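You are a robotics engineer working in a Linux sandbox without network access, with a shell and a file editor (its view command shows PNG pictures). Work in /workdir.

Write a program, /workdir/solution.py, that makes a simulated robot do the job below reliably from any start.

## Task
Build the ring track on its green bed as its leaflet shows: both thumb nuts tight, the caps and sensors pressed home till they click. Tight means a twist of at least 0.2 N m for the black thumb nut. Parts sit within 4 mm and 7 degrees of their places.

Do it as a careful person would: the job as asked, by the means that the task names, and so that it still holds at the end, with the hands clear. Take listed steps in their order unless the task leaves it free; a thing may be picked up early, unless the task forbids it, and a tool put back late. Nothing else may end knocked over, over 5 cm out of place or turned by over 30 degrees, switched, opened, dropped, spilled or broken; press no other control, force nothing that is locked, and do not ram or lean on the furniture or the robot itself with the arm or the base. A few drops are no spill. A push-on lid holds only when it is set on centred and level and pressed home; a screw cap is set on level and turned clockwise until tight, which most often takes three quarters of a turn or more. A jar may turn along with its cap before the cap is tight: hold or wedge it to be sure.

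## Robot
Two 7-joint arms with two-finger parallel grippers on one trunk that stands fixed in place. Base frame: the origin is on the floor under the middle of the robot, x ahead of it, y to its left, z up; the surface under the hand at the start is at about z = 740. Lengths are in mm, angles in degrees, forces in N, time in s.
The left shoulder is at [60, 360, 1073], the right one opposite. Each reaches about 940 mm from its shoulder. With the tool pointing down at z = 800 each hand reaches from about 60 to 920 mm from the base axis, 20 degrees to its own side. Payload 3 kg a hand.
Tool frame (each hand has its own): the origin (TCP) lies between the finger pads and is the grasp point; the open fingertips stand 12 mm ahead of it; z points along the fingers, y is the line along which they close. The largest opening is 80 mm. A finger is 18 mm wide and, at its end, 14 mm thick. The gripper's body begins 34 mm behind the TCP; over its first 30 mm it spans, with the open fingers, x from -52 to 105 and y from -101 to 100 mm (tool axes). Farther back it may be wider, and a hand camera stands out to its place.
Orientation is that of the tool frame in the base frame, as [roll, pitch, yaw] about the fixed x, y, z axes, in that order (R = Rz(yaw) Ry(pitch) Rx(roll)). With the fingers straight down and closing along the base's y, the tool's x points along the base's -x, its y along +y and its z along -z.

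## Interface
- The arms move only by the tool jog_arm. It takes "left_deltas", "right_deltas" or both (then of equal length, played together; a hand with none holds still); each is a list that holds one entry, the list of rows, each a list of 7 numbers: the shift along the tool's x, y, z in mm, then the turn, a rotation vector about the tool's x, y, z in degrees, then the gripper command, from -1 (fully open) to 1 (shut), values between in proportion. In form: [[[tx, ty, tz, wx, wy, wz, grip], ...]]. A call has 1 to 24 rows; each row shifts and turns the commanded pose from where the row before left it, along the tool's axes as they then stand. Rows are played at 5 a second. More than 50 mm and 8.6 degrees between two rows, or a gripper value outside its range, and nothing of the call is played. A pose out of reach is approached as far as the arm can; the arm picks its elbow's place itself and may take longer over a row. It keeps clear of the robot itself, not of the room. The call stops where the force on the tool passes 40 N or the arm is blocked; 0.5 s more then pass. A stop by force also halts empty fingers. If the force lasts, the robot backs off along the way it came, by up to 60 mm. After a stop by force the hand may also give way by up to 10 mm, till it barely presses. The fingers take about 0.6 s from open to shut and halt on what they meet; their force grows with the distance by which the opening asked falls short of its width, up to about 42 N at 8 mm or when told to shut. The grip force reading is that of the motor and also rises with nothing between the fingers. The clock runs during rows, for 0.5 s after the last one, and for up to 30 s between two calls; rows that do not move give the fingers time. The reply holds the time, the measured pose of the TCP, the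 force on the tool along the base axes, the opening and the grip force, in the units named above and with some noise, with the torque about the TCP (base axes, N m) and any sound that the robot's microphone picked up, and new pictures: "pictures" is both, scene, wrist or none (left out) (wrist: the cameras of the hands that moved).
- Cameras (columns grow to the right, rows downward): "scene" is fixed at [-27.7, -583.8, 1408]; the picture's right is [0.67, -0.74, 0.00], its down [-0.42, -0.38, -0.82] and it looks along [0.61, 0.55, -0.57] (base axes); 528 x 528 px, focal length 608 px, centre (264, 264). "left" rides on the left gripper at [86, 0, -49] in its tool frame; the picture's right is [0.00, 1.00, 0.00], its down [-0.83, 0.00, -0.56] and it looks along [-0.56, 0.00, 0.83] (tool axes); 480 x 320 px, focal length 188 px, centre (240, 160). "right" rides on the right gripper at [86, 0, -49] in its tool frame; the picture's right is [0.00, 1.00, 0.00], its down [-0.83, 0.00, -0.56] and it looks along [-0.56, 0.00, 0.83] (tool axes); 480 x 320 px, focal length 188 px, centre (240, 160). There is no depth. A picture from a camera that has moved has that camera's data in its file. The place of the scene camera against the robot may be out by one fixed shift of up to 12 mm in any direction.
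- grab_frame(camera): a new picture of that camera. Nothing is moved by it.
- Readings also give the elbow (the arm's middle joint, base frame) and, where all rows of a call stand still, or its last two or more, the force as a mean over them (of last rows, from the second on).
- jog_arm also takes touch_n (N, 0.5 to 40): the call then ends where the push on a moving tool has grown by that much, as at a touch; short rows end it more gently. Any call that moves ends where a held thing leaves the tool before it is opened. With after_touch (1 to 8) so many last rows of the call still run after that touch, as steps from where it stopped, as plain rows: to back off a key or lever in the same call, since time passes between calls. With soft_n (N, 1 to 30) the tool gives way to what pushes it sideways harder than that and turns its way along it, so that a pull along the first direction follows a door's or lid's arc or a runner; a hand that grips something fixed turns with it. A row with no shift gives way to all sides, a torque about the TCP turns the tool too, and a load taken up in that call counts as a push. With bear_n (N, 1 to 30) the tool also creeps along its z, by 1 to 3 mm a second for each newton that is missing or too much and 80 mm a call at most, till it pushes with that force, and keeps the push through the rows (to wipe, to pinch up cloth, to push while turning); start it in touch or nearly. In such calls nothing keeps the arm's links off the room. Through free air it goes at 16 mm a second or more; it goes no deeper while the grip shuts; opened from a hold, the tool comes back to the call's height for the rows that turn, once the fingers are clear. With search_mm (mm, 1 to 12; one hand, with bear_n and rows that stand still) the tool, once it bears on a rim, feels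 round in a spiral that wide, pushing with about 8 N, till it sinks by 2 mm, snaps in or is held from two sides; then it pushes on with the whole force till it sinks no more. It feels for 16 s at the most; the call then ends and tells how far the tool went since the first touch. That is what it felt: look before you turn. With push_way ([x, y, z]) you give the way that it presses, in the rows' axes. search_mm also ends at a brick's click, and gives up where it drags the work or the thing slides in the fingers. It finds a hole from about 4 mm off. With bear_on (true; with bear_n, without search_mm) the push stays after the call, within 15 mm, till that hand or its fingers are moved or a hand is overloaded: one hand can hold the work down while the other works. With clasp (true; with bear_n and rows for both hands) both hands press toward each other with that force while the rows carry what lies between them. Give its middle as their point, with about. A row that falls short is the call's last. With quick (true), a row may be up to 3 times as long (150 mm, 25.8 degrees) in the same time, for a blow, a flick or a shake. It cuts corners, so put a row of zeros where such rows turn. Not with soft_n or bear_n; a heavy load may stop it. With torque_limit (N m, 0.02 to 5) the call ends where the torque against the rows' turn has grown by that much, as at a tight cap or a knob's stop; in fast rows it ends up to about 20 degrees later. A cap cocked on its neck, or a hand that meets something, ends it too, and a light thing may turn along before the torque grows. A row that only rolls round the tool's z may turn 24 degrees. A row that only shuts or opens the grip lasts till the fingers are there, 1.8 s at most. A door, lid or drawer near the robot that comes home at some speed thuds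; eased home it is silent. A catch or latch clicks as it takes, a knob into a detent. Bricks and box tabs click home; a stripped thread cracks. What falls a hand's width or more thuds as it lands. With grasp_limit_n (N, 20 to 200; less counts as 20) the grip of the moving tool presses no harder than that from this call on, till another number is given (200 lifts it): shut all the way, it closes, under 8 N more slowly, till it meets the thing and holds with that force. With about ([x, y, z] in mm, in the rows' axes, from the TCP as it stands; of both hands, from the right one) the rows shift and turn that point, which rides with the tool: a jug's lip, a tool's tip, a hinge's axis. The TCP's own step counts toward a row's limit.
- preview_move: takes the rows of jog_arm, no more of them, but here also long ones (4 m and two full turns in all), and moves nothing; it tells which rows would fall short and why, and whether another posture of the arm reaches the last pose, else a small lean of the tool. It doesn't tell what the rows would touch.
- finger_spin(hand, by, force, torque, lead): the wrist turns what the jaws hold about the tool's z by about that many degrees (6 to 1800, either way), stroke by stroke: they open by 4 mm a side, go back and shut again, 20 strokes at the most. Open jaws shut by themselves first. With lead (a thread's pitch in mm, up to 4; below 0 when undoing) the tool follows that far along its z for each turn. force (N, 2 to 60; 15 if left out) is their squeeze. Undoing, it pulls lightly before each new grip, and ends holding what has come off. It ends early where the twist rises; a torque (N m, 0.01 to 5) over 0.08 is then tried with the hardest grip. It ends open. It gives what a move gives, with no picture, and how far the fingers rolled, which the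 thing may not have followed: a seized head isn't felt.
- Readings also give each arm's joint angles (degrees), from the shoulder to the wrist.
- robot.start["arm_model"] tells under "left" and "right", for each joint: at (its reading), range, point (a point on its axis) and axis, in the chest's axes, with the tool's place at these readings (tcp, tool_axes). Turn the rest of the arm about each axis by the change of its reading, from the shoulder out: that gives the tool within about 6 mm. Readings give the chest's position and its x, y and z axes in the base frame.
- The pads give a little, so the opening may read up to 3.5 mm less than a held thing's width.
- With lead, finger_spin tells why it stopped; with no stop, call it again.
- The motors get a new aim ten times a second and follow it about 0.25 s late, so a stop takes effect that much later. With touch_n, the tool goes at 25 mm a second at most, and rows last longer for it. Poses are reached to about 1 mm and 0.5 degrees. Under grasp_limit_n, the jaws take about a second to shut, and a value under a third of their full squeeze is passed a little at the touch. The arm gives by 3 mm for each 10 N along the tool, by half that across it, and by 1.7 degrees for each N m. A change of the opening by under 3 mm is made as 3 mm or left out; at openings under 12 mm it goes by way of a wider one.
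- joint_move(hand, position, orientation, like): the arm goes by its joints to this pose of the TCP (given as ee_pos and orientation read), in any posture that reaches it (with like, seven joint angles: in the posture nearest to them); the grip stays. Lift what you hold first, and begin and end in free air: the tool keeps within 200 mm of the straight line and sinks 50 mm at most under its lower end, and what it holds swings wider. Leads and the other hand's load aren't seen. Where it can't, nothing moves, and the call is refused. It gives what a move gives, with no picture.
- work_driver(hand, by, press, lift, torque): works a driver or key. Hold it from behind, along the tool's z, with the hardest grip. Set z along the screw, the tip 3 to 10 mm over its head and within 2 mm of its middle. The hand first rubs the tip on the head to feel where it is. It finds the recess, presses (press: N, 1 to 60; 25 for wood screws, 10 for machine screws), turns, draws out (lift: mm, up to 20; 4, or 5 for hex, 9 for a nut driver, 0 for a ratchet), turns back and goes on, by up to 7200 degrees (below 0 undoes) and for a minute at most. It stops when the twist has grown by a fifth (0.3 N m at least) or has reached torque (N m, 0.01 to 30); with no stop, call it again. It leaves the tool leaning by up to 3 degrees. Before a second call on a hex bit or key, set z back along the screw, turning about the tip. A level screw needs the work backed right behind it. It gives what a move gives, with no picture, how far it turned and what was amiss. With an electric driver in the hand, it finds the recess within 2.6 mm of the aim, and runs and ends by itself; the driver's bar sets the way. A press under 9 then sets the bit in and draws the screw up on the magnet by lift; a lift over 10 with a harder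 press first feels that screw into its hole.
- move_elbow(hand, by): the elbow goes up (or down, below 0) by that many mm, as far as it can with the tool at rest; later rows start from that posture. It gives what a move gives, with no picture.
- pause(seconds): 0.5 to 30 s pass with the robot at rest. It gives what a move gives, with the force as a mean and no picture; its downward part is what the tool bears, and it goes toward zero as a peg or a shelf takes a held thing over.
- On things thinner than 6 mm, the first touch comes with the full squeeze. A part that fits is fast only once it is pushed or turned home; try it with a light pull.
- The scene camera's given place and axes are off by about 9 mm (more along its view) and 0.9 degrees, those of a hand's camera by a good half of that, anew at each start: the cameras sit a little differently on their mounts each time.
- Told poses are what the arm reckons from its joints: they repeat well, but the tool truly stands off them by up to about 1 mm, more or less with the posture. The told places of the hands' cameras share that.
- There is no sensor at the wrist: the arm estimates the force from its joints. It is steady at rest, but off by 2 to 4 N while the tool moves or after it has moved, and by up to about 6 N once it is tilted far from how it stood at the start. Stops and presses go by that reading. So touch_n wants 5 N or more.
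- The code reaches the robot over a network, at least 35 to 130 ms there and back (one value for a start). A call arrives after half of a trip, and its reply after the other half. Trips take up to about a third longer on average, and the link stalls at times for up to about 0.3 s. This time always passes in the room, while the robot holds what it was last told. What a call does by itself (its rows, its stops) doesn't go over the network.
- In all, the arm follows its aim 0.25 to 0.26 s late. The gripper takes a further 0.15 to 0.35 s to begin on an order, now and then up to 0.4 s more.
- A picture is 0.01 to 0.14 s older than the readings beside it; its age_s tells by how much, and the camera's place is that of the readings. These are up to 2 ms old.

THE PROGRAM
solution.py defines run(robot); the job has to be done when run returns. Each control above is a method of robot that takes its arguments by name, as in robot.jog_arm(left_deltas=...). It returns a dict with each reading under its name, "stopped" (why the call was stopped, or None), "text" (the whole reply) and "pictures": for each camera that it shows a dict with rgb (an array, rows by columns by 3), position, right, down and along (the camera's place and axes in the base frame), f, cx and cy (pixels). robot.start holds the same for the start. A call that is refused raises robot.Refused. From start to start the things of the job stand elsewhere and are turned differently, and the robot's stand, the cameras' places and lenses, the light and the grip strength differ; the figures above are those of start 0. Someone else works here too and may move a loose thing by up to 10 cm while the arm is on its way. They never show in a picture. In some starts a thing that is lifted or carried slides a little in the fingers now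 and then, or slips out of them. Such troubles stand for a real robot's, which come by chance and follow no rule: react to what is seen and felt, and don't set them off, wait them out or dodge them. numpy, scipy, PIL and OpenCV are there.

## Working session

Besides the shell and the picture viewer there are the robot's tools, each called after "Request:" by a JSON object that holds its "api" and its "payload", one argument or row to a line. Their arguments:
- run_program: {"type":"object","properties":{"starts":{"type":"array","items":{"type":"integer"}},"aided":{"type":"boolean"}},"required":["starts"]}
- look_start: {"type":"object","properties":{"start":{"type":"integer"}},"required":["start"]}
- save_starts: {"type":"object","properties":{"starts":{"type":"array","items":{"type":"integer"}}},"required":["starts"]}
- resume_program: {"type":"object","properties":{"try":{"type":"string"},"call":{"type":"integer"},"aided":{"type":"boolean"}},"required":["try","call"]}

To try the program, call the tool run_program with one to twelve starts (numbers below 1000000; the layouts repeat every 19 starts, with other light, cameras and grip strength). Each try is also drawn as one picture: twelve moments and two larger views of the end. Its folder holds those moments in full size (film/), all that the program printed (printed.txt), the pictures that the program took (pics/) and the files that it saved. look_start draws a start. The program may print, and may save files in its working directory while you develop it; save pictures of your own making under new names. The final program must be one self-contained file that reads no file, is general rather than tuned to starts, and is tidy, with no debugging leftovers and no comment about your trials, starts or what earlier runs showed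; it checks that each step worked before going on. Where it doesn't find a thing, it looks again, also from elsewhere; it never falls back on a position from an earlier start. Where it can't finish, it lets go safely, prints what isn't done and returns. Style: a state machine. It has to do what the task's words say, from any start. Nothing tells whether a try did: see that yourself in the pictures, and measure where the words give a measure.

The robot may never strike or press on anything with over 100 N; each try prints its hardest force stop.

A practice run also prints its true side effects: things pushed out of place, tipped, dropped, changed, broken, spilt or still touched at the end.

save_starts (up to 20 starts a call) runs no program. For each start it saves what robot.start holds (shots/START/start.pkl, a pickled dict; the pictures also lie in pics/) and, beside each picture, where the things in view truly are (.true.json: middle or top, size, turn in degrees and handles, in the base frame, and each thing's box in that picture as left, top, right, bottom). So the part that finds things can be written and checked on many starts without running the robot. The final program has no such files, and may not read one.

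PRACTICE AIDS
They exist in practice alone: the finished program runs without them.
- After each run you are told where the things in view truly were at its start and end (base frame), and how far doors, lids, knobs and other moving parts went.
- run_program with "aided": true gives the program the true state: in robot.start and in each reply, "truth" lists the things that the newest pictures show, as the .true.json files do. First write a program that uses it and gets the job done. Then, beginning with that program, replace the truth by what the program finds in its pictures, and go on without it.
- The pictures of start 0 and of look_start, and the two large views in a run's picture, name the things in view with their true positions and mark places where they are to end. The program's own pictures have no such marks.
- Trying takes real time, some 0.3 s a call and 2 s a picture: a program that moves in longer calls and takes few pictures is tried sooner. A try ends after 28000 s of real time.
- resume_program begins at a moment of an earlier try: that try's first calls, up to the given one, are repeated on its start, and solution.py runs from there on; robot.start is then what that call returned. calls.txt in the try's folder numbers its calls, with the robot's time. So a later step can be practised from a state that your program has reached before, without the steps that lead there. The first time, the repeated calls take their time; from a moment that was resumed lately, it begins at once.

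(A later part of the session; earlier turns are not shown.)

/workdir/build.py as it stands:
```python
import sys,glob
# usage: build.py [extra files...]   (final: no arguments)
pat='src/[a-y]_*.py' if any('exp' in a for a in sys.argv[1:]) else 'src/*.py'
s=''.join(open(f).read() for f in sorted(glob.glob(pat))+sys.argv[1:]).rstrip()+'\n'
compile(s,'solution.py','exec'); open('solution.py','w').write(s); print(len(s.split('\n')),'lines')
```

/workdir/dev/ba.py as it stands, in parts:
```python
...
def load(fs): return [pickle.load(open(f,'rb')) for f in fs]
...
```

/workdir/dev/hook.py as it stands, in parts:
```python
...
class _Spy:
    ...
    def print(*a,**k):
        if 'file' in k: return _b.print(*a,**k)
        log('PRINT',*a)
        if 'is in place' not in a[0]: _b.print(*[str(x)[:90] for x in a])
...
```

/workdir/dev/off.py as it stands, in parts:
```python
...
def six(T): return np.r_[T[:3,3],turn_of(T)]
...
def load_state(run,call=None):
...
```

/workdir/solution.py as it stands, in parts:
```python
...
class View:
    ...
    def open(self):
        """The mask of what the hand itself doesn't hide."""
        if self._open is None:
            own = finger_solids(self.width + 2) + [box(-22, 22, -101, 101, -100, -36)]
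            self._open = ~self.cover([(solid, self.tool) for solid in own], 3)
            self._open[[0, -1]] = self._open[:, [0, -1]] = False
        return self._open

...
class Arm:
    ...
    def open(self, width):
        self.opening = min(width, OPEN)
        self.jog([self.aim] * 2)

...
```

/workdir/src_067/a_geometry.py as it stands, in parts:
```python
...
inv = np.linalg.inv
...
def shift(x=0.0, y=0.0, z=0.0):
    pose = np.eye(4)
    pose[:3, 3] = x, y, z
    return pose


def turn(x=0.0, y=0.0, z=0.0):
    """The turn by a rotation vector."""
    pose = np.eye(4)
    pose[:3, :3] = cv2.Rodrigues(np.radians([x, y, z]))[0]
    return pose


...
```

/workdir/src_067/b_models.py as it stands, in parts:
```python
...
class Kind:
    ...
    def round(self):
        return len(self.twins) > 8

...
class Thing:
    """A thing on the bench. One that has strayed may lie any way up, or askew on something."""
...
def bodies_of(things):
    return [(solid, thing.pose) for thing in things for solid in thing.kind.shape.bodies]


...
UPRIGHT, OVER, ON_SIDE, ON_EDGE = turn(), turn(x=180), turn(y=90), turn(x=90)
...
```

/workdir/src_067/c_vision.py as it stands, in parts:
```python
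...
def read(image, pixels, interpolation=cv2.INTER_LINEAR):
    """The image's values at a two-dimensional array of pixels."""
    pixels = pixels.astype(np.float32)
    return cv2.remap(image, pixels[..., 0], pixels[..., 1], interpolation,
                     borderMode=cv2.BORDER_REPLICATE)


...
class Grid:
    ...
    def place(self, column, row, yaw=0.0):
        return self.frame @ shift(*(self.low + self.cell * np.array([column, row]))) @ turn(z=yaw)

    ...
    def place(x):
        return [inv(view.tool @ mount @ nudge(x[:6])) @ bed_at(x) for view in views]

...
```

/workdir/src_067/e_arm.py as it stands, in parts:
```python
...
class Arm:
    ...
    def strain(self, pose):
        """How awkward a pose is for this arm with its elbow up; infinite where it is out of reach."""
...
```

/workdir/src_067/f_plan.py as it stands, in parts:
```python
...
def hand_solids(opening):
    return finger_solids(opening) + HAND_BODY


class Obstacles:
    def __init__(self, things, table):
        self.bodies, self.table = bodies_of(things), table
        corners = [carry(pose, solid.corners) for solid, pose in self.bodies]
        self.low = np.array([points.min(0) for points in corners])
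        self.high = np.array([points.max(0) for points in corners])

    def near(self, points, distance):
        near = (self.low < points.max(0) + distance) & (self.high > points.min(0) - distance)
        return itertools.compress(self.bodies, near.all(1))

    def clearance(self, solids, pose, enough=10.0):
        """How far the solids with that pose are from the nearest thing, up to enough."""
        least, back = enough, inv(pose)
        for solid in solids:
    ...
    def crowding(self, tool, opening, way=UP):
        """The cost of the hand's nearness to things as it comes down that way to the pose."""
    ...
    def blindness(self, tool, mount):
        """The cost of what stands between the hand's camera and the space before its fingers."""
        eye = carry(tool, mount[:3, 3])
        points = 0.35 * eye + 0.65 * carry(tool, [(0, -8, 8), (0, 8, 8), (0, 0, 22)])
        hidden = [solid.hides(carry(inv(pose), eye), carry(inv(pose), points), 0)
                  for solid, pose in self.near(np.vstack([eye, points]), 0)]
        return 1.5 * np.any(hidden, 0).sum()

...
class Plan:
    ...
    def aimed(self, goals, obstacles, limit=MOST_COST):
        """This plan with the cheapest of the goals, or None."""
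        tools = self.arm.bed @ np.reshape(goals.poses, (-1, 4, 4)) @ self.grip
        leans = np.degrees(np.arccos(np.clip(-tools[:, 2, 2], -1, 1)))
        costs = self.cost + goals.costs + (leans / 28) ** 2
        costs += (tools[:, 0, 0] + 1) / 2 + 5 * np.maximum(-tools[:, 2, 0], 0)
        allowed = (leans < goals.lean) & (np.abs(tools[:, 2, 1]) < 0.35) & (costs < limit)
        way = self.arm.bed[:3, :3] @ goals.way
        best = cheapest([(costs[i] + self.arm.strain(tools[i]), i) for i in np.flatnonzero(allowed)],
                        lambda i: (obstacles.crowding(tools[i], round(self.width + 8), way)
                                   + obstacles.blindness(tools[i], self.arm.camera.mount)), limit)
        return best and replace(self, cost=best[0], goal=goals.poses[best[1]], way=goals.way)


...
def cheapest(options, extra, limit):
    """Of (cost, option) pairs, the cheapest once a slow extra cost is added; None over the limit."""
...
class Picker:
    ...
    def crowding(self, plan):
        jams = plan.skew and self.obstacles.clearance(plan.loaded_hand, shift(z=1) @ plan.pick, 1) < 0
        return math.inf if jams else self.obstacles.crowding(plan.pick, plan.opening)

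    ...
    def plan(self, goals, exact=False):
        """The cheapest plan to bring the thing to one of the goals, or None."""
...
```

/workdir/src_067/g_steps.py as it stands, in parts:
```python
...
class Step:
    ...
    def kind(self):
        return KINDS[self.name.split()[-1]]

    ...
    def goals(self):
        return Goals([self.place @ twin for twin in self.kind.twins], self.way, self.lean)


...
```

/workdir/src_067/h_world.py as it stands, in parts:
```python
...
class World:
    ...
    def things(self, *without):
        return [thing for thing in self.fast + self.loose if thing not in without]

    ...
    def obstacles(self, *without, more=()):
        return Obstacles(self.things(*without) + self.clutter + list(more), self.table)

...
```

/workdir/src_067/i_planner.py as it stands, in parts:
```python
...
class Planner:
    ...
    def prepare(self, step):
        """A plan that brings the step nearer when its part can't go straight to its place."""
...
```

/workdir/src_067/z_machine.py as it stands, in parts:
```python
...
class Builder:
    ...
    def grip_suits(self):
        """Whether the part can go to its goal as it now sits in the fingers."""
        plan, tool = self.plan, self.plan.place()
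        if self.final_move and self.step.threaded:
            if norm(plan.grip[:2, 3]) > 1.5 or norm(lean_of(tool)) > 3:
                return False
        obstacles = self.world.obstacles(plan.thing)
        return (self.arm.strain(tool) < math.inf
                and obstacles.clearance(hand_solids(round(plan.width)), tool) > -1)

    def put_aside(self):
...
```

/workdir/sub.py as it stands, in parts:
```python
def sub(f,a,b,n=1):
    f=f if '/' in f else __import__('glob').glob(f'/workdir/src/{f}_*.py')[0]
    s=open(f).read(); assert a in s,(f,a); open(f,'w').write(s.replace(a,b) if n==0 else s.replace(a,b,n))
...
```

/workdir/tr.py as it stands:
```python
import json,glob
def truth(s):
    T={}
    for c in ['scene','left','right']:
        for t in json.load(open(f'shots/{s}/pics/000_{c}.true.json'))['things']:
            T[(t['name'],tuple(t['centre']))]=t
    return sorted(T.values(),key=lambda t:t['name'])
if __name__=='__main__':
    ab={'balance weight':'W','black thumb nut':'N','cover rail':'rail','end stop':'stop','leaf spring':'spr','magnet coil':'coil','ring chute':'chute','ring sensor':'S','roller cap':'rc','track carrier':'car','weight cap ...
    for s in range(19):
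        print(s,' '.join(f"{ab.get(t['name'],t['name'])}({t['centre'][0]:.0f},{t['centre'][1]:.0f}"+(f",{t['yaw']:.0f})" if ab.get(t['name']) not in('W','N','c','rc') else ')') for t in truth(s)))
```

```bash
cd /workdir && cp final_067.py solution.py && python - <<'E'
import json,glob
fs=sorted(glob.glob('/workdir/runs/068_start261/pics/*.json'))
for f in fs[-42:]:
    j=json.load(open(f)); print(f.split('/')[-1],j['position'],j['along'])
E
grep -n "^plan\|PRINT" runs/069_start261/log.txt | cut -c1-160 | tail -16
```

```text
426_left.json [528.8, 235.2, 838.5] [0.5591, 0.0236, -0.8288]
430_left.json [743.9, 111.4, 954.9] [0.0046, -0.5608, -0.8279]
432_left.json [745.2, 110.5, 941.8] [-0.0037, -0.5619, -0.8272]
434_left.json [746.1, 110.9, 907.1] [-0.0039, -0.5623, -0.8269]
437_left.json [745.7, 110.7, 946.7] [-0.0035, -0.5619, -0.8271]
440_left.json [746.0, 111.0, 971.8] [-0.0038, -0.5619, -0.8272]
445_left.json [596.0, 309.3, 878.6] [0.5635, -0.0138, -0.826]
447_left.json [596.6, 310.1, 833.4] [0.5635, -0.0139, -0.826]
451_left.json [596.5, 309.9, 838.5] [0.5624, -0.0133, -0.8267]
455_left.json [744.7, 120.3, 955.0] [0.006, -0.5592, -0.829]
457_left.json [745.8, 121.0, 941.5] [-0.0017, -0.5649, -0.8252]
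459_left.json [745.2, 120.3, 916.4] [-0.0001, -0.5629, -0.8265]
462_left.json [744.1, 120.5, 953.8] [0.0049, -0.5633, -0.8262]
465_left.json [744.5, 120.1, 978.9] [0.0048, -0.5635, -0.8261]
471_right.json [691.2, -373.7, 881.6] [0.5445, 0.1486, -0.8255]
473_right.json [691.5, -374.4, 837.4] [0.5463, 0.1437, -0.8252]
477_right.json [690.4, -373.1, 841.2] [0.5481, 0.1231, -0.8273]
480_right.json [500.9, -122.7, 834.6] [0.56, 0.1489, -0.815]
485_right.json [479.2, -40.9, 972.3] [0.5629, 0.0048, -0.8265]
487_right.json [478.8, -160.3, 972.6] [0.5624, -0.0002, -0.8268]
489_right.json [568.6, -100.0, 972.3] [0.5595, -0.002, -0.8288]
496_left.json [511.3, -57.0, 881.7] [0.4849, -0.2755, -0.83]
498_left.json [511.4, -56.4, 835.0] [0.4907, -0.2779, -0.8258]
502_left.json [513.9, -52.3, 839.7] [0.4766, -0.3005, -0.8262]
511_left.json [534.1, -0.9, 971.8] [0.5663, -0.0022, -0.8242]
513_left.json [534.0, -120.4, 971.3] [0.5658, -0.0022, -0.8245]
516_right.json [624.3, -62.0, 971.6] [0.5596, -0.0019, -0.8287]
523_left.json [552.4, -28.2, 880.4] [0.4896, -0.2821, -0.825]
525_left.json [552.3, -26.6, 835.4] [0.4873, -0.2859, -0.8251]
529_left.json [550.8, -28.4, 840.2] [0.4893, -0.269, -0.8296]
532_left.json [671.4, 40.9, 955.0] [0.5523, -0.1498, -0.8201]
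534_left.json [671.7, 40.9, 942.7] [0.5461, -0.148, -0.8245]
536_left.json [672.0, 40.5, 934.7] [0.5466, -0.1516, -0.8235]
544_left.json [811.6, 84.0, 970.1] [-0.371, -0.4358, -0.82]
547_left.json [811.5, 84.1, 995.0] [-0.3709, -0.4359, -0.82]
551_right.json [687.2, -239.1, 971.9] [0.5593, -0.0018, -0.829]
553_right.json [687.5, -359.1, 972.3] [0.5595, -0.0023, -0.8288]
555_right.json [718.2, -298.6, 971.9] [0.5592, -0.002, -0.829]
557_right.json [687.7, -238.7, 972.1] [0.5593, -0.0021, -0.8289]
559_right.json [687.6, -358.6, 972.0] [0.5658, -0.0028, -0.8246]
561_right.json [717.1, -298.5, 972.1] [0.5657, -0.0028, -0.8246]
564_right.json [518.2, -11.4, 973.3] [0.5609, -0.0003, -0.8279]
783:PRINT The chute is in place.
785:plan rail [-316.  -17.    4.] final left cost 9.5 leans 0 0 [-45.   -0.   13.5]  0s
832:PRINT The rail is in place.
835:plan nut [343.  30.   9.] ASIDE to [ -40. -160.] right cost 4.6 leans 0 0 [ 0.  0. 14.]  1s
877:plan nut [ -40. -159.    9.] final left cost 8.1 leans 0 0 [ 0.  0. 14.]  0s
927:PRINT The left nut is in place.
930:plan nut [288.  49.   9.] final right cost 13.3 leans 0 0 [ 0.  0. 14.]  0s
981:PRINT The right nut is in place.
983:plan stop [224.  61.   7.] ASIDE to [300.  10.] right cost 4.9 leans 0 0 [ 0.   0.  13.5]  2s
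1024:plan stop [300.  11.   7.] final right cost 3.9 leans 0 0 [0.  0.  0.3]  0s
1071:PRINT The stop is in place.
1074:plan sensor [  70. -177.    8.] final left cost 15.3 leans 30 60 [-8.6  0.  24. ]  1s
1120:PRINT The left sensor is in place.
1126:plan sensor [ 181. -162.    8.] final right cost 23.2 leans 30 60 [ 8.6 -0.  24. ]  0s
1172:PRINT The right sensor is in place.
1180:PRINT The ring track is built.
```

```bash
cd /workdir && cat src/d_finder.py; sed -n 1,110p src/c_vision.py
```

```text
# How far a part's pose may be out: shifts and turns along level axes that head the way it does.
ON_LEVEL = (4, 4, 0.3, 0.2, 0.2, 12)
EDGE_ON = (3, 0.1, 0.4, 0.2, 4, 2)
NEAR_SEAT = (3, 2, 0.4, 1, 4, 2)
ASKEW = (4, 4, 4, 10, 10, 12)
SEATED = (2, 2, 3, 1, 1, 1)
IN_PLACE = (0.6, 0.6, 0.1, 0.05, 0.05, 0.2)


class Finder:
    """Finds parts in a few pictures. known are the things that may hide them or look like them."""

    def __init__(self, views, known):
        self.views, self.known = views, known
        self._evidence, self._hidden = {}, {}

    def evidence(self, view, paint):
        """Each pixel's word for (1) or against (-1) that paint; 0 where it can't tell."""
        if view not in self._hidden:
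            self._hidden[view] = view.cover(bodies_of(self.known), 1)
        if (view, paint) not in self._evidence:
            alike = [pair for pair in bodies_of(self.known) if pair[0].paint in ALIKE.get(paint, ())
                     or pair[0].paint in (paint, None)]
            word = view.paint(paint) - (1 - view.paint(paint)) * (0.4 + 0.6 * view.paint("table"))
            word[~view.open | view.cover(alike, 1) | (self._hidden[view] & (word < 0))] = 0
            self._evidence[view, paint] = word
        return self._evidence[view, paint]

    def match(self, view, kind, pose, reach):
        """The word for a part at each shift of up to reach pixels, the most that it could be
        without a shift, and the part's area."""
        to_camera, eye = inv(view.pose) @ pose, carry(inv(pose), view.pose[:3, 3])
        solids = [s for s in kind.shape.solids if not s.mark or s.normals[-1] @ eye > s.offsets[-1]]
        solids.sort(key=lambda s: (s.mark, -abs(round(s.middle[2]) - eye[2]), -norm(s.middle - eye)))
        outlines = [view.outline(solid, to_camera) for solid in solids]
        low = np.clip(np.vstack(outlines).min(0) - 6, 0, view.size - 2).astype(int)
        high = np.clip(np.vstack(outlines).max(0) + 7, low + 1, view.size).astype(int)
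        paints = sorted({solid.paint for solid in solids})
        labels = np.zeros((high - low)[::-1], np.uint8)
        for solid, outline in zip(solids, outlines):
            cv2.fillConvexPoly(labels, np.round((outline - low) * 16).astype(np.int32),
                               paints.index(solid.paint) + 1, shift=4)
        rim = (cv2.dilate(labels, np.ones((7, 7), np.uint8)) > 0) & (labels == 0)
        total, most = 0, 0
        for index, paint in enumerate(paints):
            window = np.pad(self.evidence(view, paint), reach)[low[1]:high[1] + 2 * reach,
                                                               low[0]:high[0] + 2 * reach]
            mask = labels == index + 1
            total = total + cv2.matchTemplate(window, mask.astype(np.float32), cv2.TM_CCORR)
            most += np.count_nonzero(window[reach:, reach:][:mask.shape[0], :mask.shape[1]][mask])
            if paint == kind.paint:
                total -= cv2.matchTemplate(np.maximum(window, 0), rim.astype(np.float32), cv2.TM_CCORR)
        return total, most, np.count_nonzero(labels)

    def best_views(self, kind, pose, count):
        """The nearest and steepest views of those that show most of a part."""
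        worth = []
        for view in self.views:
            _, most, area = self.match(view, kind, pose, 0)
            pixels = view.project(carry(pose, kind.shape.corners))
            framed = ((pixels > 0) & (pixels < view.size)).all(1).mean()
            sight = view.pose[:3, 3] - pose[:3, 3]
            worth.append((framed + 0.1) * (most / (area + 1) * sight[2] / (sight @ sight)) ** 2)
        order = np.argsort(worth)[::-1][:count]
        return [self.views[i] for i in order if worth[i] >= 0.1 * max(worth)]

    def likeness(self, views, kind, pose):
        total, most, area = np.sum([(t.item(), m, a) for t, m, a in
                                    (self.match(view, kind, pose, 0) for view in views)], 0)
        return total / (0.7 * most + 0.3 * area + 20)

    def misses(self, thing, plainly):
        """Whether good looks at a thing's place speak that plainly against it; 1 is bare table."""
        views = [view for view in self.views if norm(view.pose[:3, 3] - thing.middle) < 300]
        sums = np.array([(t.item(), m, a) for t, m, a in
                         (self.match(view, thing.kind, thing.pose, 0) for view in views)
                         if m > max(0.8 * a, 100)]).reshape(-1, 3).sum(0)
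        return sums[0] < -plainly * sums[1]

    def slide(self, view, kind, pose, millimetres):
        """Shift a part on its level to where the picture shows it best."""
        middle = carry(pose, kind.shape.middle)
        reach = math.ceil(millimetres * view.focal / norm(middle - view.pose[:3, 3]))
        _, best, _, where = cv2.minMaxLoc(self.match(view, kind, pose, reach)[0])
        moved = view.ground(view.project(middle) + where - reach, middle[2])
        return best, shift(*(moved - middle)) @ pose

    def screens(self, point):
        """The known bodies that may hide a part at that point."""
        return bodies_of(thing for thing in self.known if thing.kind.paint
                         and norm(thing.middle - point) < thing.kind.shape.radius + 100)

    def refine(self, views, kind, pose, spread=ON_LEVEL, reaches=(4, 3, 2, 1.5)):
        """Lay a part on its edges. Returns how sure, and where."""
        middle = shift(*carry(pose, kind.shape.middle)) @ turn(z=heading(pose[:3, 0]))

        def at(x):
            return middle @ nudge(x) @ inv(middle) @ pose

        x, share = fit_edges([(view, kind.shape) for view in views],
                             lambda x: [inv(view.pose) @ at(x) for view in views],
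                             spread, reaches, self.screens(middle[:3, 3]))
        doubt = 0.15 * wrong_end(views, at(x)) if kind.name == "cap" else 0
        return (share + self.likeness(views, kind, at(x))) / 2 - doubt, at(x)

    def follow(self, kind, pose, spread):
        """Find a part again near that pose. Returns how sure, and where."""
        views, most = self.best_views(kind, pose, 3), 2 * np.array(spread[:3])
        axes = turn(z=heading(pose[:3, 0]))[:3, :3]
        by = (self.slide(views[0], kind, pose, most.max())[1] - pose)[:3, 3] @ axes
        slid = shift(*axes @ np.clip(by, -most, most)) @ pose
        return max((self.refine(views, kind, start, spread) for start in (pose, slid)), key=by_first)

    def in_hand(self, kind, held, taken, doubt):
        """A part's pose on the tool, after how sure that is. It was last held so, and first taken
        so; that it has sunk, slid or swung since has to be surer by doubt."""
        view, to_camera = self.views[0], inv(self.views[0].camera.mount)
        screens = self.screens(carry(view.tool @ held, kind.shape.middle))
        down = unit(-view.tool[2, :3] * (1, 0, 1))

        def edge_length(pose):
            return view.edge_points(kind.shape, to_camera @ pose, screens)[3].sum() + 1

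        def looks(pose):
            return self.likeness([view], kind, view.tool @ pose)

        def refined(start, cost=0.0):
            x, share = fit_edges([(view, kind.shape)], lambda x: [to_camera @ slip(*x) @ start],
                                 (2, 0.6, 1.5, 0.5, 0.5, 0.5), (4, 3, 2, 1.5), screens)
            pose = slip(*x) @ start
            share *= min(edge_length(pose) / edge_length(held), 1)
            return (2 * share + max(looks(pose), 0)) / 3 - cost, pose

        def slip(sink, slide, swing, across=0.0, roll=0.0, twist=0.0):
            by = sink * down + slide * np.cross((0, 1, 0), down) + (0, across, 0)
            return shift(*by) @ turn(roll, swing, twist)

        starts = [(slip(sink, slide, swing) @ held, abs(slide) / 40 + abs(swing) / 400)
                  for sink in (-5, -2.5, 0, 2.5, 5, 7.5, 10) for slide in (-4, 0, 4)
                  for swing in (-24, -15, -7, 0, 7, 15, 24)]
        starts.sort(key=lambda start: start[1] - looks(start[0]))
        sure, pose = max(refined(held), refined(taken), key=by_first)
        other = max((refined(*start) for start in starts[:6]), key=by_first)
        if other[0] > max(sure + doubt, 0.38):
            return other
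        return sure, pose if sure > 0.35 else held

    def spots(self, kind, grid):
        """Places on the grid's level where the pictures show that kind's paint."""
        lying = kind.lying(np.eye(4), kind.ways_up[0])
        corners = carry(lying, np.vstack([solid.corners for solid in kind.shape.solids
                                          if solid.paint == kind.paint]))
        words = [self.evidence(view, kind.paint) for view in self.views]
        shares = grid.gather(self.views, [np.maximum(word, 0) for word in words],
                             0.7 * corners[:, 2].max(), [word != 0 for word in words])
        if kind.long:
            score, spot = grid.best_rectangle(shares, *np.ptp(corners, axis=0)[:2], range(0, 180, 3))
            return [spot] if score > 0.2 else []
        blobs = blur(shares, 5 / grid.cell) - 0.7 * blur(shares, 25 / grid.cell)
        peaks = (blobs > 0.15) & (blobs == ndimage.maximum_filter(blobs, int(30 / grid.cell)))
        cells = sorted(np.argwhere(peaks), key=lambda cell: -blobs[tuple(cell)])
        return [grid.place(column, row) for row, column in cells[:12]]

    def settle(self, kind, spot, ways_up):
        """The likeliest pose of such a part near the spot, after how sure that is."""
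        best = (-1.0, None)
        for way_up in ways_up:
            level = [twin for twin in kind.twins if (way_up @ twin @ inv(way_up))[2, 2] > 0.999]
            doubts = [0] if way_up is kind.ways_up[0] else range(-18, 19, 6)
            yaws = np.add.outer((0, 180), doubts).flat if kind.long else range(0, 360 // len(level), 15)
            poses = [kind.lying(spot @ turn(z=yaw), way_up) for yaw in yaws]
            views = self.best_views(kind, poses[0], 3)
            tries = [self.slide(views[0], kind, pose, min(0.7 * kind.shape.radius, 24)) for pose in poses]
            tries.sort(key=by_first, reverse=True)
            for _, pose in tries[:2]:
                if self.likeness(views, kind, pose) > 0.1:
                    best = max(best, self.refine(views, kind, pose), key=by_first)
        return best

    def climb(self, views, kind, pose):
        """Shift and tip a part for as long as that makes it cover its paint better."""
        best = self.likeness(views, kind, pose)
        sight = unit(carry(pose, kind.shape.middle) - views[0].pose[:3, 3])
        for size in (6, 6, 6, 3, 3, 1.5):
            angle = min(math.degrees(1.5 * size / kind.shape.radius), 4 * size)
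            middle = shift(*kind.shape.middle)
            for sign, axis in itertools.product((1, -1), np.vstack([sight, np.eye(3)])):
                for other in (shift(*sign * size * axis) @ pose,
                              pose @ middle @ turn(*sign * angle * axis) @ inv(middle)):
                    best, pose = max((best, pose), (self.likeness(views, kind, other), other), key=by_first)
        return pose

    def lean(self, kind, pose):
        """The likeliest pose of a part that leans on something near that one, after how sure that is."""
        views = self.best_views(kind, pose, 3)
        sure, pose = self.refine(views, kind, self.climb(views, kind, pose), ASKEW, (5, 4, 3, 2, 1.5))
        leaning = Thing(kind, pose)
        stands = propped(leaning, self.known, 3) and leaning.corners[:, 2].min() > TABLE_Z - 5
        return sure - 0.05 if stands else -1.0, pose

    def settle_anyhow(self, kind, spot):
        """Like settle, for a part that may lie any way up, or lean on something."""
        level = sorted((self.settle(kind, spot, [way_up]) for way_up in kind.ways_up), key=by_first)
        askew = [self.lean(kind, pose) for _, pose in level[-2:]
                 if pose is not None and propped(Thing(kind, pose), self.known, 12)]
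        return max(level[-1:] + askew, key=by_first)

    def rivals(self, thing, pose, spread):
        """Other poses that may be taken for that one from afar, each after how sure it is."""
        if thing.strayed:
            spot = shift(*thing.middle[:2], thing.corners[:, 2].min()) @ turn(z=heading(pose[:3, 0]))
            yield self.settle_anyhow(thing.kind, spot)
        if thing.kind.name in ("cap", "sensor"):
            middle = shift(*thing.kind.shape.middle)
            yield self.follow(thing.kind, pose @ middle @ OVER @ inv(middle), spread)

    def find(self, kinds, grids, strayed, enough):
        """The parts of these kinds that lie on the grids' levels, the surest first."""
        guesses, found = [], []
        for kind, grid in itertools.product(kinds, grids):
            for spot in self.spots(kind, grid):
                lying = Thing(kind, kind.lying(spot, kind.ways_up[0]))
                if not strayed:
                    guesses.append((*self.settle(kind, spot, kind.ways_up[:1]), kind))
                elif grid is grids[0] or propped(lying, self.known, 5):
                    guesses.append((*self.settle_anyhow(kind, spot), kind))
        for sure, pose, kind in sorted(guesses, key=by_first, reverse=True):
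            thing = Thing(kind, pose, strayed)
            if sure > enough and not any(overlap(thing, other) for other in found + self.known):
                found.append(thing)
        return found


def wrong_end(views, pose):
    """The share of the views in which a cap's near end looks like its other one.

    Only its foot has a hole, and that is darker than the face round it."""
    votes = []
    for view in views:
        facing = unit(carry(inv(pose), view.pose[:3, 3]) - CAP.middle)[2]
        if abs(facing) > 0.5:
            rings = np.array([hole(circle(width), CAP.middle[2] * (1 + np.sign(facing))).high
                              for width in (4, 11.6)])
            inner, outer = np.median(read(view.tones, view.project(carry(pose, rings)))[..., 0], 1)
            votes.append((outer - inner > 0.35) == (facing > 0))
    return sum(votes) / max(len(votes), 1)


def propped(thing, others, distance):
    """Whether a thing comes that near to one of the others."""
    points = carry(thing.pose, thing.kind.shape.points[::2])
    return any(solid.distance(carry(inv(pose), points)).min() < distance
               for solid, pose in bodies_of(other for other in others if norm(other.middle - thing.middle)
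                                            < other.kind.shape.radius + thing.kind.shape.radius + distance))


def overlap(a, b):
    """Whether two things can't both be where they are."""
    core = np.vstack([share * solid.points[::3] + (1 - share) * solid.middle
                      for solid in a.kind.shape.bodies for share in (0, 0.7)
                      if solid.paint == a.kind.paint])
    core = carry(inv(b.pose) @ a.pose, core)
    return (any(solid.distance(core).min() < -3 * a.kind.plate for solid in b.kind.shape.bodies)
            or a.kind is b.kind and norm(a.middle - b.middle) < 15)


def find_leaflet(views, bed):
    """The leaflet's pose, from the foot of the patch of table that it hides."""
    grid = Grid(bed, (-350, 40), (350, 300), 2)
    hidden = 1.0 - grid.shows(views, "table")
    x, y = np.meshgrid(np.arange(-230, 231, 2.0), np.arange(-60, 61, 2.0))
    best = (0.0, None)
    for yaw in range(-8, 9):
        along, back, _ = carry(turn(z=-yaw), np.stack([x, y, 0 * x], -1)).T
        inside = (np.abs(along) < 210) & (back > 0) & (back < 20)
        rim = (np.abs(along) < 226) & (back > -16) & (back < 20) & ~inside
        kernel = (inside / inside.sum() - rim / rim.sum()).T
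        _, score, _, cell = cv2.minMaxLoc(cv2.filter2D(hidden, -1, kernel))
        best = max(best, (score, grid.place(*cell, yaw)), key=by_first)
    return best[1] if best[0] > 0.3 else None


# ----------------------------------------------------------------------------------------------
# Pictures
# ----------------------------------------------------------------------------------------------

# Each paint's brightness, red and blue against the table's (logarithms), as one or two ranges.
PAINTS = {
    "blue": [((-1.6, 0.3), (-0.7, -0.1), (0.33, 1.1))],
    "brass": [((-1.8, 0.6), (0.08, 0.36), (-1.7, -0.48))],
    "copper": [((-1.6, -0.3), (0.26, 0.85), (-1.1, -0.15))],
    "dark": [((-3.2, -0.5), (-0.15, 0.1), (0.025, 0.26)), ((-3.4, -1.0), (-0.15, 0.3), (-0.2, 0.26))],
    "green": [((-1.6, 0.0), (-0.9, -0.2), (-0.25, 0.15))],
    "grey": [((-0.6, 0.8), (-0.11, -0.01), (0.052, 0.19))],
    "hole": [((-3.8, -0.6), (-1.5, 2.0), (-2.0, 2.0))],
    "orange": [((-1.9, 0.4), (0.27, 0.8), (-0.95, -0.16))],
    "red": [((-1.6, 0.1), (0.65, 1.8), (-0.38, 0.15))],
    "steel": [((-1.1, 0.8), (-0.12, 0.1), (0.025, 0.19))],
    "table": [((-0.9, 0.35), (-0.035, 0.035), (-0.05, 0.04))],
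    "white": [((-0.5, 0.8), (-0.08, 0.01), (0.03, 0.14))],
    "wood": [((-1.2, 0.2), (0.08, 0.28), (-0.46, -0.12))],
    "yellow": [((-1.5, 0.5), (0.03, 0.24), (-1.2, -0.38))],
}
ALIKE = {"brass": ["yellow"], "yellow": ["brass"], "copper": ["orange"], "orange": ["copper"],
         "white": ["grey", "steel"], "grey": ["white", "steel"], "steel": ["grey", "white"]}


def finger_solids(width):
    tip = box(-9.5, 9.5, 0, 14, -10, 12)
    shank = Solid(box(-11, 11, 8, 28, -42, 0).low, box(-10, 10, 3, 15, -42, -5).high, None)
    return [solid.moved(turn(z=side) @ shift(y=width / 2))
            for side in (0, 180) for solid in (tip, shank)]


def tones(rgb):
    logs = np.log(rgb + 6.0)
    return np.stack([np.log(rgb.mean(-1) + 6.0), logs[..., 0] - logs[..., 1],
                     logs[..., 2] - logs[..., 1]], -1)


def blur(image, sigma):
    return cv2.GaussianBlur(np.asarray(image, np.float32), (0, 0), sigma)


def read(image, pixels, interpolation=cv2.INTER_LINEAR):
    """The image's values at a two-dimensional array of pixels."""
    pixels = pixels.astype(np.float32)
    return cv2.remap(image, pixels[..., 0], pixels[..., 1], interpolation,
                     borderMode=cv2.BORDER_REPLICATE)


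@dataclass
class Camera:
    """A hand camera: its pose on the tool, and the tone that the table has in it."""
    mount: np.ndarray
    table_tone: np.ndarray = None


class View:
    """A hand camera's picture with the pose that it was taken from."""

    def __init__(self, picture, camera, tool, width):
        self.rgb, self.camera, self.tool, self.width = picture["rgb"], camera, tool, width
        self.focal = picture["f"]
        self.centre = np.array([picture["cx"], picture["cy"]]) - 0.5
        self.size = np.array(self.rgb.shape[1::-1])
        self.soft = blur(self.rgb, 0.6)
        self._tones, self._open, self._paints = None, None, {}

    @property
    def pose(self):
        return self.tool @ self.camera.mount

    def pixels(self, points):
        """Where points that are given in the camera's frame show."""
        return points[..., :2] / np.maximum(points[..., 2:], 1.0) * self.focal + self.centre

    def project(self, points):
        return self.pixels(carry(inv(self.pose), points))

    def ground(self, pixels, height):
        """Where the rays through these pixels meet a level."""
        flat = (np.asarray(pixels, float) - self.centre) / self.focal
        pose = self.pose
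        rays = flat @ pose[:3, :2].T + pose[:3, 2]
        return pose[:3, 3] + rays * (height - pose[2, 3]) / np.minimum(rays[..., 2:], -1e-3)

    def outline(self, solid, pose):
        """The outline in the picture of a solid with that pose in the camera's frame."""
        corners = carry(pose, solid.corners)
        ahead, behind = corners[corners[:, 2] > 8], corners[corners[:, 2] <= 8]
        if len(ahead) and len(behind):
            a, b = ahead[:, None], behind[None]
            cuts = a + (b - a) * (a[..., 2:] - 8) / (a[..., 2:] - b[..., 2:])
            ahead = np.vstack([ahead, cuts.reshape(-1, 3)])
        if not len(ahead):
            return np.full((3, 2), -10.0)
        return cv2.convexHull(self.pixels(ahead).astype(np.float32))[:, 0]

    def cover(self, bodies, grow=0):
        """The mask of what these (solid, pose) pairs cover."""
        mask = np.zeros(self.rgb.shape[:2], np.uint8)
        to_camera = inv(self.pose)
        for solid, pose in bodies:
            outline = self.outline(solid, to_camera @ pose)
            cv2.fillConvexPoly(mask, np.round(outline * 16).astype(np.int32), 1, shift=4)
        return cv2.dilate(mask, np.ones((2 * grow + 1,) * 2, np.uint8)) > 0

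    @property
    def open(self):
        """The mask of what the hand itself doesn't hide."""
        if self._open is None:
```

```bash
cd /workdir && cat > /tmp/d2.py <<'E'
exec(open('/workdir/dev/off.py').read())
import re
for run in ('062_start223','069_start261'):
    L=open(f'runs/{run}/log.txt').read()
    c=int(re.findall(r'STATE choose right nut call (\d+)',L)[0])
    w,arms,steps,pl=load_state(run,c)
    st=steps[11]; p=pl.place(st); ob=w.obstacles(p.thing); a=p.arm
    print(run,c,'cost',p.cost,'beds',[six(inv(w.bed)@a.bed) for a in arms])
    print(' pick strain',a.strain(p.pick),'crowd',ob.crowding(p.pick,p.opening),'place strain',a.strain(p.place()),'crowd',ob.crowding(p.place(),round(p.width+8)),'blind',ob.blindness(p.place(),a.camera.mount), 'grip cost',six(p.grip))
    for y in range(0,360,30):
        T=a.bed@st.place@turn(z=y)@p.grip
        print('  ',y,round(a.strain(T),1),[(t.kind.name,round(float(Obstacles([t],-1e9).clearance(hand_solids(round(p.width+8)),T)),1)) for t in w.things(p.thing) if Obstacles([t],-1e9).clearance(hand_solids(round(p.width+8)),T)<8])
E
python /tmp/d2.py; cat src/b_models.py | grep -n -i "nut\|RAIL" 
```

```text
062_start223 449 cost 9.782460593350965 beds [array([ 0.,  0.,  0.,  0.,  0., -0.]), array([ 1.14, -0.25, -0.49,  0.  ,  0.  ,  0.05])]
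 pick strain 0.8748789408060375 crowd 0.0 place strain 1.607637248308504 crowd 6.749536545595328 blind 0.0 grip cost [  0.   0.  14. 180.   0.   0.]
   0 1.6 [('rail', 1.5)]
   30 1.6 [('rail', 1.5)]
   60 1.7 [('rail', 1.5)]
   90 2.1 [('rail', 1.5)]
   120 3.0 [('rail', 1.5)]
   150 inf [('rail', 1.5)]
   180 inf [('rail', 1.5)]
   210 2.5 [('rail', 1.5)]
   240 1.9 [('rail', 1.5)]
   270 1.7 [('rail', 1.5)]
   300 1.6 [('rail', 1.5)]
   330 1.6 [('rail', 1.5)]
069_start261 503 cost 13.34938220297737 beds [array([ 0., -0.,  0.,  0.,  0.,  0.]), array([-0.23, -0.24, -0.95,  0.  ,  0.  ,  0.08])]
 pick strain 0.8861539293402078 crowd 0.0 place strain 1.6393296641731863 crowd 10.271667426205925 blind 0.0 grip cost [  0.   0.  14.   0. 180.   0.]
   0 inf [('rail', 1.0)]
   30 2.6 [('rail', 1.0)]
   60 1.9 [('rail', 1.0)]
   90 1.7 [('rail', 1.0)]
   120 1.6 [('rail', 1.0)]
   150 1.6 [('rail', 1.0)]
   180 1.6 [('rail', 1.0)]
   210 1.6 [('rail', 1.0)]
   240 1.8 [('rail', 1.0)]
   270 2.1 [('rail', 1.0)]
   300 3.0 [('rail', 1.0)]
   330 inf [('rail', 1.0)]
51:RAIL = Shape([block(184.4, 40, 0, 9, "blue", 3)]
55:NUT = Shape([rod(15, 0, 8, "dark"), rod(25.4, 8, 17.5, "dark")] + through(circle(8), 17.5))
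168:    Kind("rail", RAIL, "blue", [UPRIGHT], [UPRIGHT, OVER],
170:    Kind("nut", NUT, "dark", spins(15), [UPRIGHT, turn(y=57), ON_SIDE, OVER],
```

```bash
cd /workdir && cat > /tmp/d3.py <<'E'
exec(open('/workdir/dev/off.py').read())
run='069_start261'
L=open(f'runs/{run}/log.txt').read()
c=int(re.findall(r'STATE choose right nut call (\d+)',L)[0])
for dz in (0,-0.1,-0.6,-1.5,2.5):
    w,arms,steps,pl=load_state(run,c); arms[1].bed=shift(z=dz)@arms[1].bed
    st=steps[11]; t=time.process_time(); p=pl.place(st); q=None if p else pl.prepare(st)
    print(dz,'direct',p and round(p.cost,1),'prepare',q and q.cost,round(time.process_time()-t),'s')
E
python /tmp/d3.py; grep -n "Obstacles(" src/*.py dev/*.py; cat sub.py
```

```text
0 direct 13.3 prepare None 0 s
-0.1 direct None prepare None 40 s
-0.6 direct None prepare None 40 s
-1.5 direct None prepare None 40 s
2.5 direct 5.3 prepare None 0 s
src/f_plan.py:169:    own = Obstacles([Thing(kind, UPRIGHT)], -math.inf)
src/h_world.py:30:        return Obstacles(self.things(*without) + self.clutter + list(more), self.table)
src/i_planner.py:135:        near = [(Obstacles([thing], -math.inf).crowding(tool, opening), thing)
dev/exp1.py:40:                O=Obstacles(known+[o for o in loose if o is not t],tz); best+=plans_for(t,bed@st.place,way,arms,O,O)
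dev/exp1.py:41:            p=min(best,key=lambda p:p.cost); t=p.thing; a=p.arm; k=t.kind; loose.remove(t); O=Obstacles(known+loose,tz)
dev/t_pick.py:13:  O=Obstacles(known+[Thing(s.kind,bed@s.place) for s in leaflet_steps()[:n]],740); k=KINDS[name]
def sub(f,a,b,n=1):
    f=f if '/' in f else __import__('glob').glob(f'/workdir/src/{f}_*.py')[0]
    s=open(f).read(); assert a in s,(f,a); open(f,'w').write(s.replace(a,b) if n==0 else s.replace(a,b,n))
def between(f,a,b,new):
    f=f if '/' in f else __import__('glob').glob(f'/workdir/src/{f}_*.py')[0]
    s=open(f).read(); i=s.index(a); j=s.index(b,i+1) if b else len(s); open(f,'w').write(s[:i]+new+s[j:])
```

```bash
cd /workdir && PYTHONPATH=. python - <<'E'
from sub import *
sub('f','''class Obstacles:
    def __init__(self, things, table):
        self.bodies, self.table = bodies_of(things), table
''','''class Obstacles:
    """Things to keep clear of and, given the bed's pose among them, the table."""

    def __init__(self, things, bed=None):
        self.bodies, self.bed = bodies_of(things), bed
        self.table = -math.inf if bed is None else bed[2, 3]
''')
sub('f','Obstacles([Thing(kind, UPRIGHT)], -math.inf)','Obstacles([Thing(kind, UPRIGHT)])')
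sub('i','Obstacles([thing], -math.inf)','Obstacles([thing])')
sub('h','self.clutter + list(more), self.table)','self.clutter + list(more), self.bed)')
sub('f','''        tools = self.arm.bed @ np.reshape(goals.poses, (-1, 4, 4)) @ self.grip
''','''        tools = obstacles.bed @ np.reshape(goals.poses, (-1, 4, 4)) @ self.grip
''')
sub('f','''        way = self.arm.bed[:3, :3] @ goals.way
        best = cheapest([(costs[i] + self.arm.strain(tools[i]), i) for i in np.flatnonzero(allowed)],
''','''        way, to_arm = obstacles.bed[:3, :3] @ goals.way, self.arm.bed @ inv(obstacles.bed)
        best = cheapest([(costs[i] + self.arm.strain(to_arm @ tools[i]), i) for i in np.flatnonzero(allowed)],
''')
sub('z','''        obstacles = self.world.obstacles(plan.thing)
        return (self.arm.strain(tool) < math.inf
                and obstacles.clearance(hand_solids(round(plan.width)), tool) > -1)
''','''        obstacles, hand = self.world.obstacles(plan.thing), hand_solids(round(plan.width))
        return (self.arm.strain(tool) < math.inf
                and obstacles.clearance(hand, self.world.bed @ plan.goal @ plan.grip) > -1)
''')
E
python /tmp/d3.py; cat dev/lint.py | head -30; grep -n "aimed(" src/*.py
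```

```text
0 direct 7.9 prepare None 0 s
-0.1 direct 7.9 prepare None 0 s
-0.6 direct 7.9 prepare None 0 s
-1.5 direct 7.9 prepare None 0 s
2.5 direct 7.9 prepare None 0 s
import symtable,builtins,ast,re
src=open('/workdir/solution.py').read().split('# ---- dev hook')[0]
top=symtable.symtable(src,'s','exec'); G={s.get_name() for s in top.get_symbols() if s.is_assigned() or s.is_imported() or s.is_namespace()}
def walk(t,path):
    for s in t.get_symbols():
        n=s.get_name()
        if t.get_type().value=='function' and s.is_local() and n in G-{'x','y','kind','solid','height'}: print('shadows',n,path,t.get_lineno())
        if s.is_global() and s.is_referenced() and n not in G and not hasattr(builtins,n): print('UNDEFINED',n,path)
    for c in t.get_children(): walk(c,path+'.'+c.get_name())
walk(top,'')
tree=ast.parse(src)
names=[n.name for n in ast.walk(tree) if isinstance(n,(ast.FunctionDef,ast.ClassDef))]+list(G)
names+=[n.attr for n in ast.walk(tree) if isinstance(n,ast.Attribute) and isinstance(n.ctx,ast.Store)]
for n in sorted(set(names)):
    if len(re.findall(r'\b'+n+r'\b',src))<2 and not n.startswith('__'): print('unused',n)
for f in ast.walk(tree):
    if isinstance(f,ast.FunctionDef):
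        st={n.id for n in ast.walk(f) if isinstance(n,ast.Name) and isinstance(n.ctx,ast.Store)}|{a.arg for a in f.args.args}; ld={n.id for n in ast.walk(f) if isinstance(n,ast.Name) and isinstance(n.ctx,ast.Load)}
        for n in st-ld-{'_','self'}: print('unused local',n,f.name)
L=[i+1 for i,l in enumerate(src.split('\n')) if len(l)>110]; print('lines>110:',L)
src/f_plan.py:127:    def aimed(self, goals, obstacles, limit=MOST_COST):
src/f_plan.py:251:                plan = self.take(index) and self.take(index).aimed(goals, self.obstacles, limit)
src/i_planner.py:77:        plans = (replace(plan, cost=0).aimed(self.goals_on(thing, spot, way_up, outlook=False), obstacles)
```

```bash
cd /workdir && cat > /tmp/d4.py <<'E'
exec(open('/workdir/dev/off.py').read())
import collections
runs=[r.split('/')[-1] for r in sorted(glob.glob('runs/06[0-9]_start*')) if glob.glob(r+'/state*.pkl')]
part=int(sys.argv[1]); runs=runs[part::2]
res=collections.defaultdict(list); bad=[]; dz=[]
for run in runs:
    L=open(f'runs/{run}/log.txt').read()
    for m in re.finditer(r'STATE choose ([a-z ]+) call (\d+)\n(?:   #.*\n)*plan \w+ \[.*?\] final (\w+) cost ([\d.]+)',L):
        name,c,side,cost=m[1],int(m[2]),m[3],float(m[4])
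        try: w,arms,steps,pl=load_state(run,c)
        except Exception as e: continue
        st=next(s for s in steps if s.name==name); p=pl.place(st)
        if name=='coil': dz.append(round(float(arms[1].bed[2,3]-arms[0].bed[2,3]),2))
        if not p: bad.append((run,c,name,cost)); continue
        ob=w.obstacles(p.thing); cr=ob.crowding(w.bed@p.goal@p.grip,round(p.width+8),w.bed[:3,:3]@p.way)
        res[name].append((12/(cr+1.2),p.cost-cost,p.arm.side!=side))
for n,v in res.items():
    v=np.array(v,float); print(n,len(v),'clear min/med',v[:,0].min().round(1),np.median(v[:,0]).round(1),'dcost',v[:,1].min().round(1),v[:,1].max().round(1),'other arm',int(v[:,2].sum()))
print('none',bad); print(sorted(dz))
E
(timeout 550 python /tmp/d4.py 0 > /tmp/o0.txt 2>&1 &  timeout 550 python /tmp/d4.py 1 > /tmp/o1.txt 2>&1; wait); cat /tmp/o0.txt /tmp/o1.txt
```

```text
coil 5 clear min/med 10.0 10.0 dcost -0.0 0.0 other arm 0
left spring 5 clear min/med 10.0 10.0 dcost -0.0 -0.0 other arm 0
right spring 4 clear min/med 10.0 10.0 dcost 0.0 0.0 other arm 0
left weight 4 clear min/med 3.1 3.1 dcost -0.0 0.0 other arm 0
right weight 4 clear min/med 3.5 3.5 dcost -0.0 0.6 other arm 0
left cap 6 clear min/med 3.0 3.0 dcost -0.0 0.0 other arm 0
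right cap 3 clear min/med 3.0 3.0 dcost -0.9 0.6 other arm 0
carrier 3 clear min/med 10.0 10.0 dcost -0.0 0.0 other arm 0
chute 3 clear min/med 5.3 5.3 dcost -0.0 0.0 other arm 0
rail 3 clear min/med 2.0 2.0 dcost -0.0 0.0 other arm 0
left nut 3 clear min/med 2.0 2.0 dcost -0.0 0.0 other arm 0
right nut 3 clear min/med 2.0 2.0 dcost -0.7 1.3 other arm 1
stop 4 clear min/med 3.0 3.0 dcost -0.9 0.0 other arm 1
left sensor 5 clear min/med 2.0 2.0 dcost -2.5 0.2 other arm 1
right sensor 3 clear min/med 2.0 2.0 dcost -0.3 1.4 other arm 0
none []
[-0.58, -0.5, -0.22, -0.07, 0.58]
coil 6 clear min/med 10.0 10.0 dcost -0.0 0.1 other arm 0
left spring 5 clear min/med 10.0 10.0 dcost -0.0 0.0 other arm 0
right spring 5 clear min/med 10.0 10.0 dcost 0.0 0.0 other arm 0
left weight 7 clear min/med 3.1 3.1 dcost -0.2 -0.0 other arm 0
right weight 5 clear min/med 3.5 3.5 dcost -0.4 1.2 other arm 0
left cap 5 clear min/med 3.0 3.0 dcost -0.0 0.6 other arm 0
right cap 5 clear min/med 3.0 3.0 dcost -1.9 0.6 other arm 1
carrier 5 clear min/med 10.0 10.0 dcost -0.0 0.0 other arm 0
chute 6 clear min/med 5.3 5.3 dcost -0.0 0.0 other arm 0
rail 5 clear min/med 2.0 2.0 dcost 0.0 0.0 other arm 0
left nut 5 clear min/med 2.0 2.0 dcost -0.0 0.7 other arm 2
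right nut 5 clear min/med 2.0 2.0 dcost -5.4 1.2 other arm 0
stop 5 clear min/med 3.0 3.0 dcost -0.5 -0.1 other arm 0
left sensor 8 clear min/med 1.8 1.8 dcost -3.6 1.1 other arm 0
right sensor 5 clear min/med 2.0 2.0 dcost -5.7 1.2 other arm 1
none []
[-0.95, -0.95, -0.73, -0.49, 0.46, 0.46]
```

```bash
cd /workdir && python - <<'E'
import glob,pickle,re
seen={}
for r in sorted(glob.glob('runs/0[3-6]*_start*')):
    s=int(re.findall(r'start(\d+)',r)[0])%19
    if s in seen: continue
    for n in range(1,30):
        try: p=pickle.load(open(f'{r}/v{n}.pkl','rb'))
        except Exception: break
        t=[t for t in p.get('truth') or [] if 'leaflet' in t['name']]
        if t: seen[s]=(r,t[0]['centre']); break
for s in sorted(seen): print(s,seen[s])
E
python build.py && python dev/lint.py && cp solution.py cand_070.py && diff final_067.py solution.py
```

```text
0 ('runs/033_start152', [859.0, -13.0, 873.0])
1 ('runs/033_start153', [806.0, 90.0, 873.0])
2 ('runs/034_start154', [756.0, 140.0, 873.0])
3 ('runs/034_start155', [906.0, 140.0, 873.0])
4 ('runs/034_start156', [896.0, 189.0, 873.0])
5 ('runs/035_start157', [856.0, 140.0, 873.0])
6 ('runs/035_start158', [790.0, 46.0, 873.0])
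7 ('runs/035_start159', [906.0, -10.0, 873.0])
8 ('runs/035_start160', [756.0, 40.0, 873.0])
9 ('runs/035_start161', [895.0, 48.0, 873.0])
10 ('runs/035_start162', [757.0, 1.0, 873.0])
11 ('runs/035_start163', [806.0, 140.0, 873.0])
12 ('runs/030_start145', [856.0, 40.0, 873.0])
13 ('runs/030_start146', [906.0, 90.0, 873.0])
14 ('runs/030_start147', [1006.0, -10.0, 873.0])
15 ('runs/030_start148', [906.0, -10.0, 873.0])
16 ('runs/038_start168', [847.0, 57.0, 873.0])
17 ('runs/038_start169', [906.0, -10.0, 873.0])
18 ('runs/033_start151', [806.0, -10.0, 873.0])
2354 lines
lines>110: []
1174,1175c1174,1178
<     def __init__(self, things, table):
<         self.bodies, self.table = bodies_of(things), table
---
>     """Things to keep clear of and, given the bed's pose among them, the table."""
> 
>     def __init__(self, things, bed=None):
>         self.bodies, self.bed = bodies_of(things), bed
>         self.table = -math.inf if bed is None else bed[2, 3]
1281c1284
<         tools = self.arm.bed @ np.reshape(goals.poses, (-1, 4, 4)) @ self.grip
---
>         tools = obstacles.bed @ np.reshape(goals.poses, (-1, 4, 4)) @ self.grip
1286,1287c1289,1290
<         way = self.arm.bed[:3, :3] @ goals.way
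<         best = cheapest([(costs[i] + self.arm.strain(tools[i]), i) for i in np.flatnonzero(allowed)],
---
>         way, to_arm = obstacles.bed[:3, :3] @ goals.way, self.arm.bed @ inv(obstacles.bed)
>         best = cheapest([(costs[i] + self.arm.strain(to_arm @ tools[i]), i) for i in np.flatnonzero(allowed)],
1324c1327
<     own = Obstacles([Thing(kind, UPRIGHT)], -math.inf)
---
>     own = Obstacles([Thing(kind, UPRIGHT)])
1494c1497
<         return Obstacles(self.things(*without) + self.clutter + list(more), self.table)
---
>         return Obstacles(self.things(*without) + self.clutter + list(more), self.bed)
1736c1739
<         near = [(Obstacles([thing], -math.inf).crowding(tool, opening), thing)
---
>         near = [(Obstacles([thing]).crowding(tool, opening), thing)
2153c2156
<         obstacles = self.world.obstacles(plan.thing)
---
>         obstacles, hand = self.world.obstacles(plan.thing), hand_solids(round(plan.width))
2155c2158
<                 and obstacles.clearance(hand_solids(round(plan.width)), tool) > -1)
---
>                 and obstacles.clearance(hand, self.world.bed @ plan.goal @ plan.grip) > -1)
```

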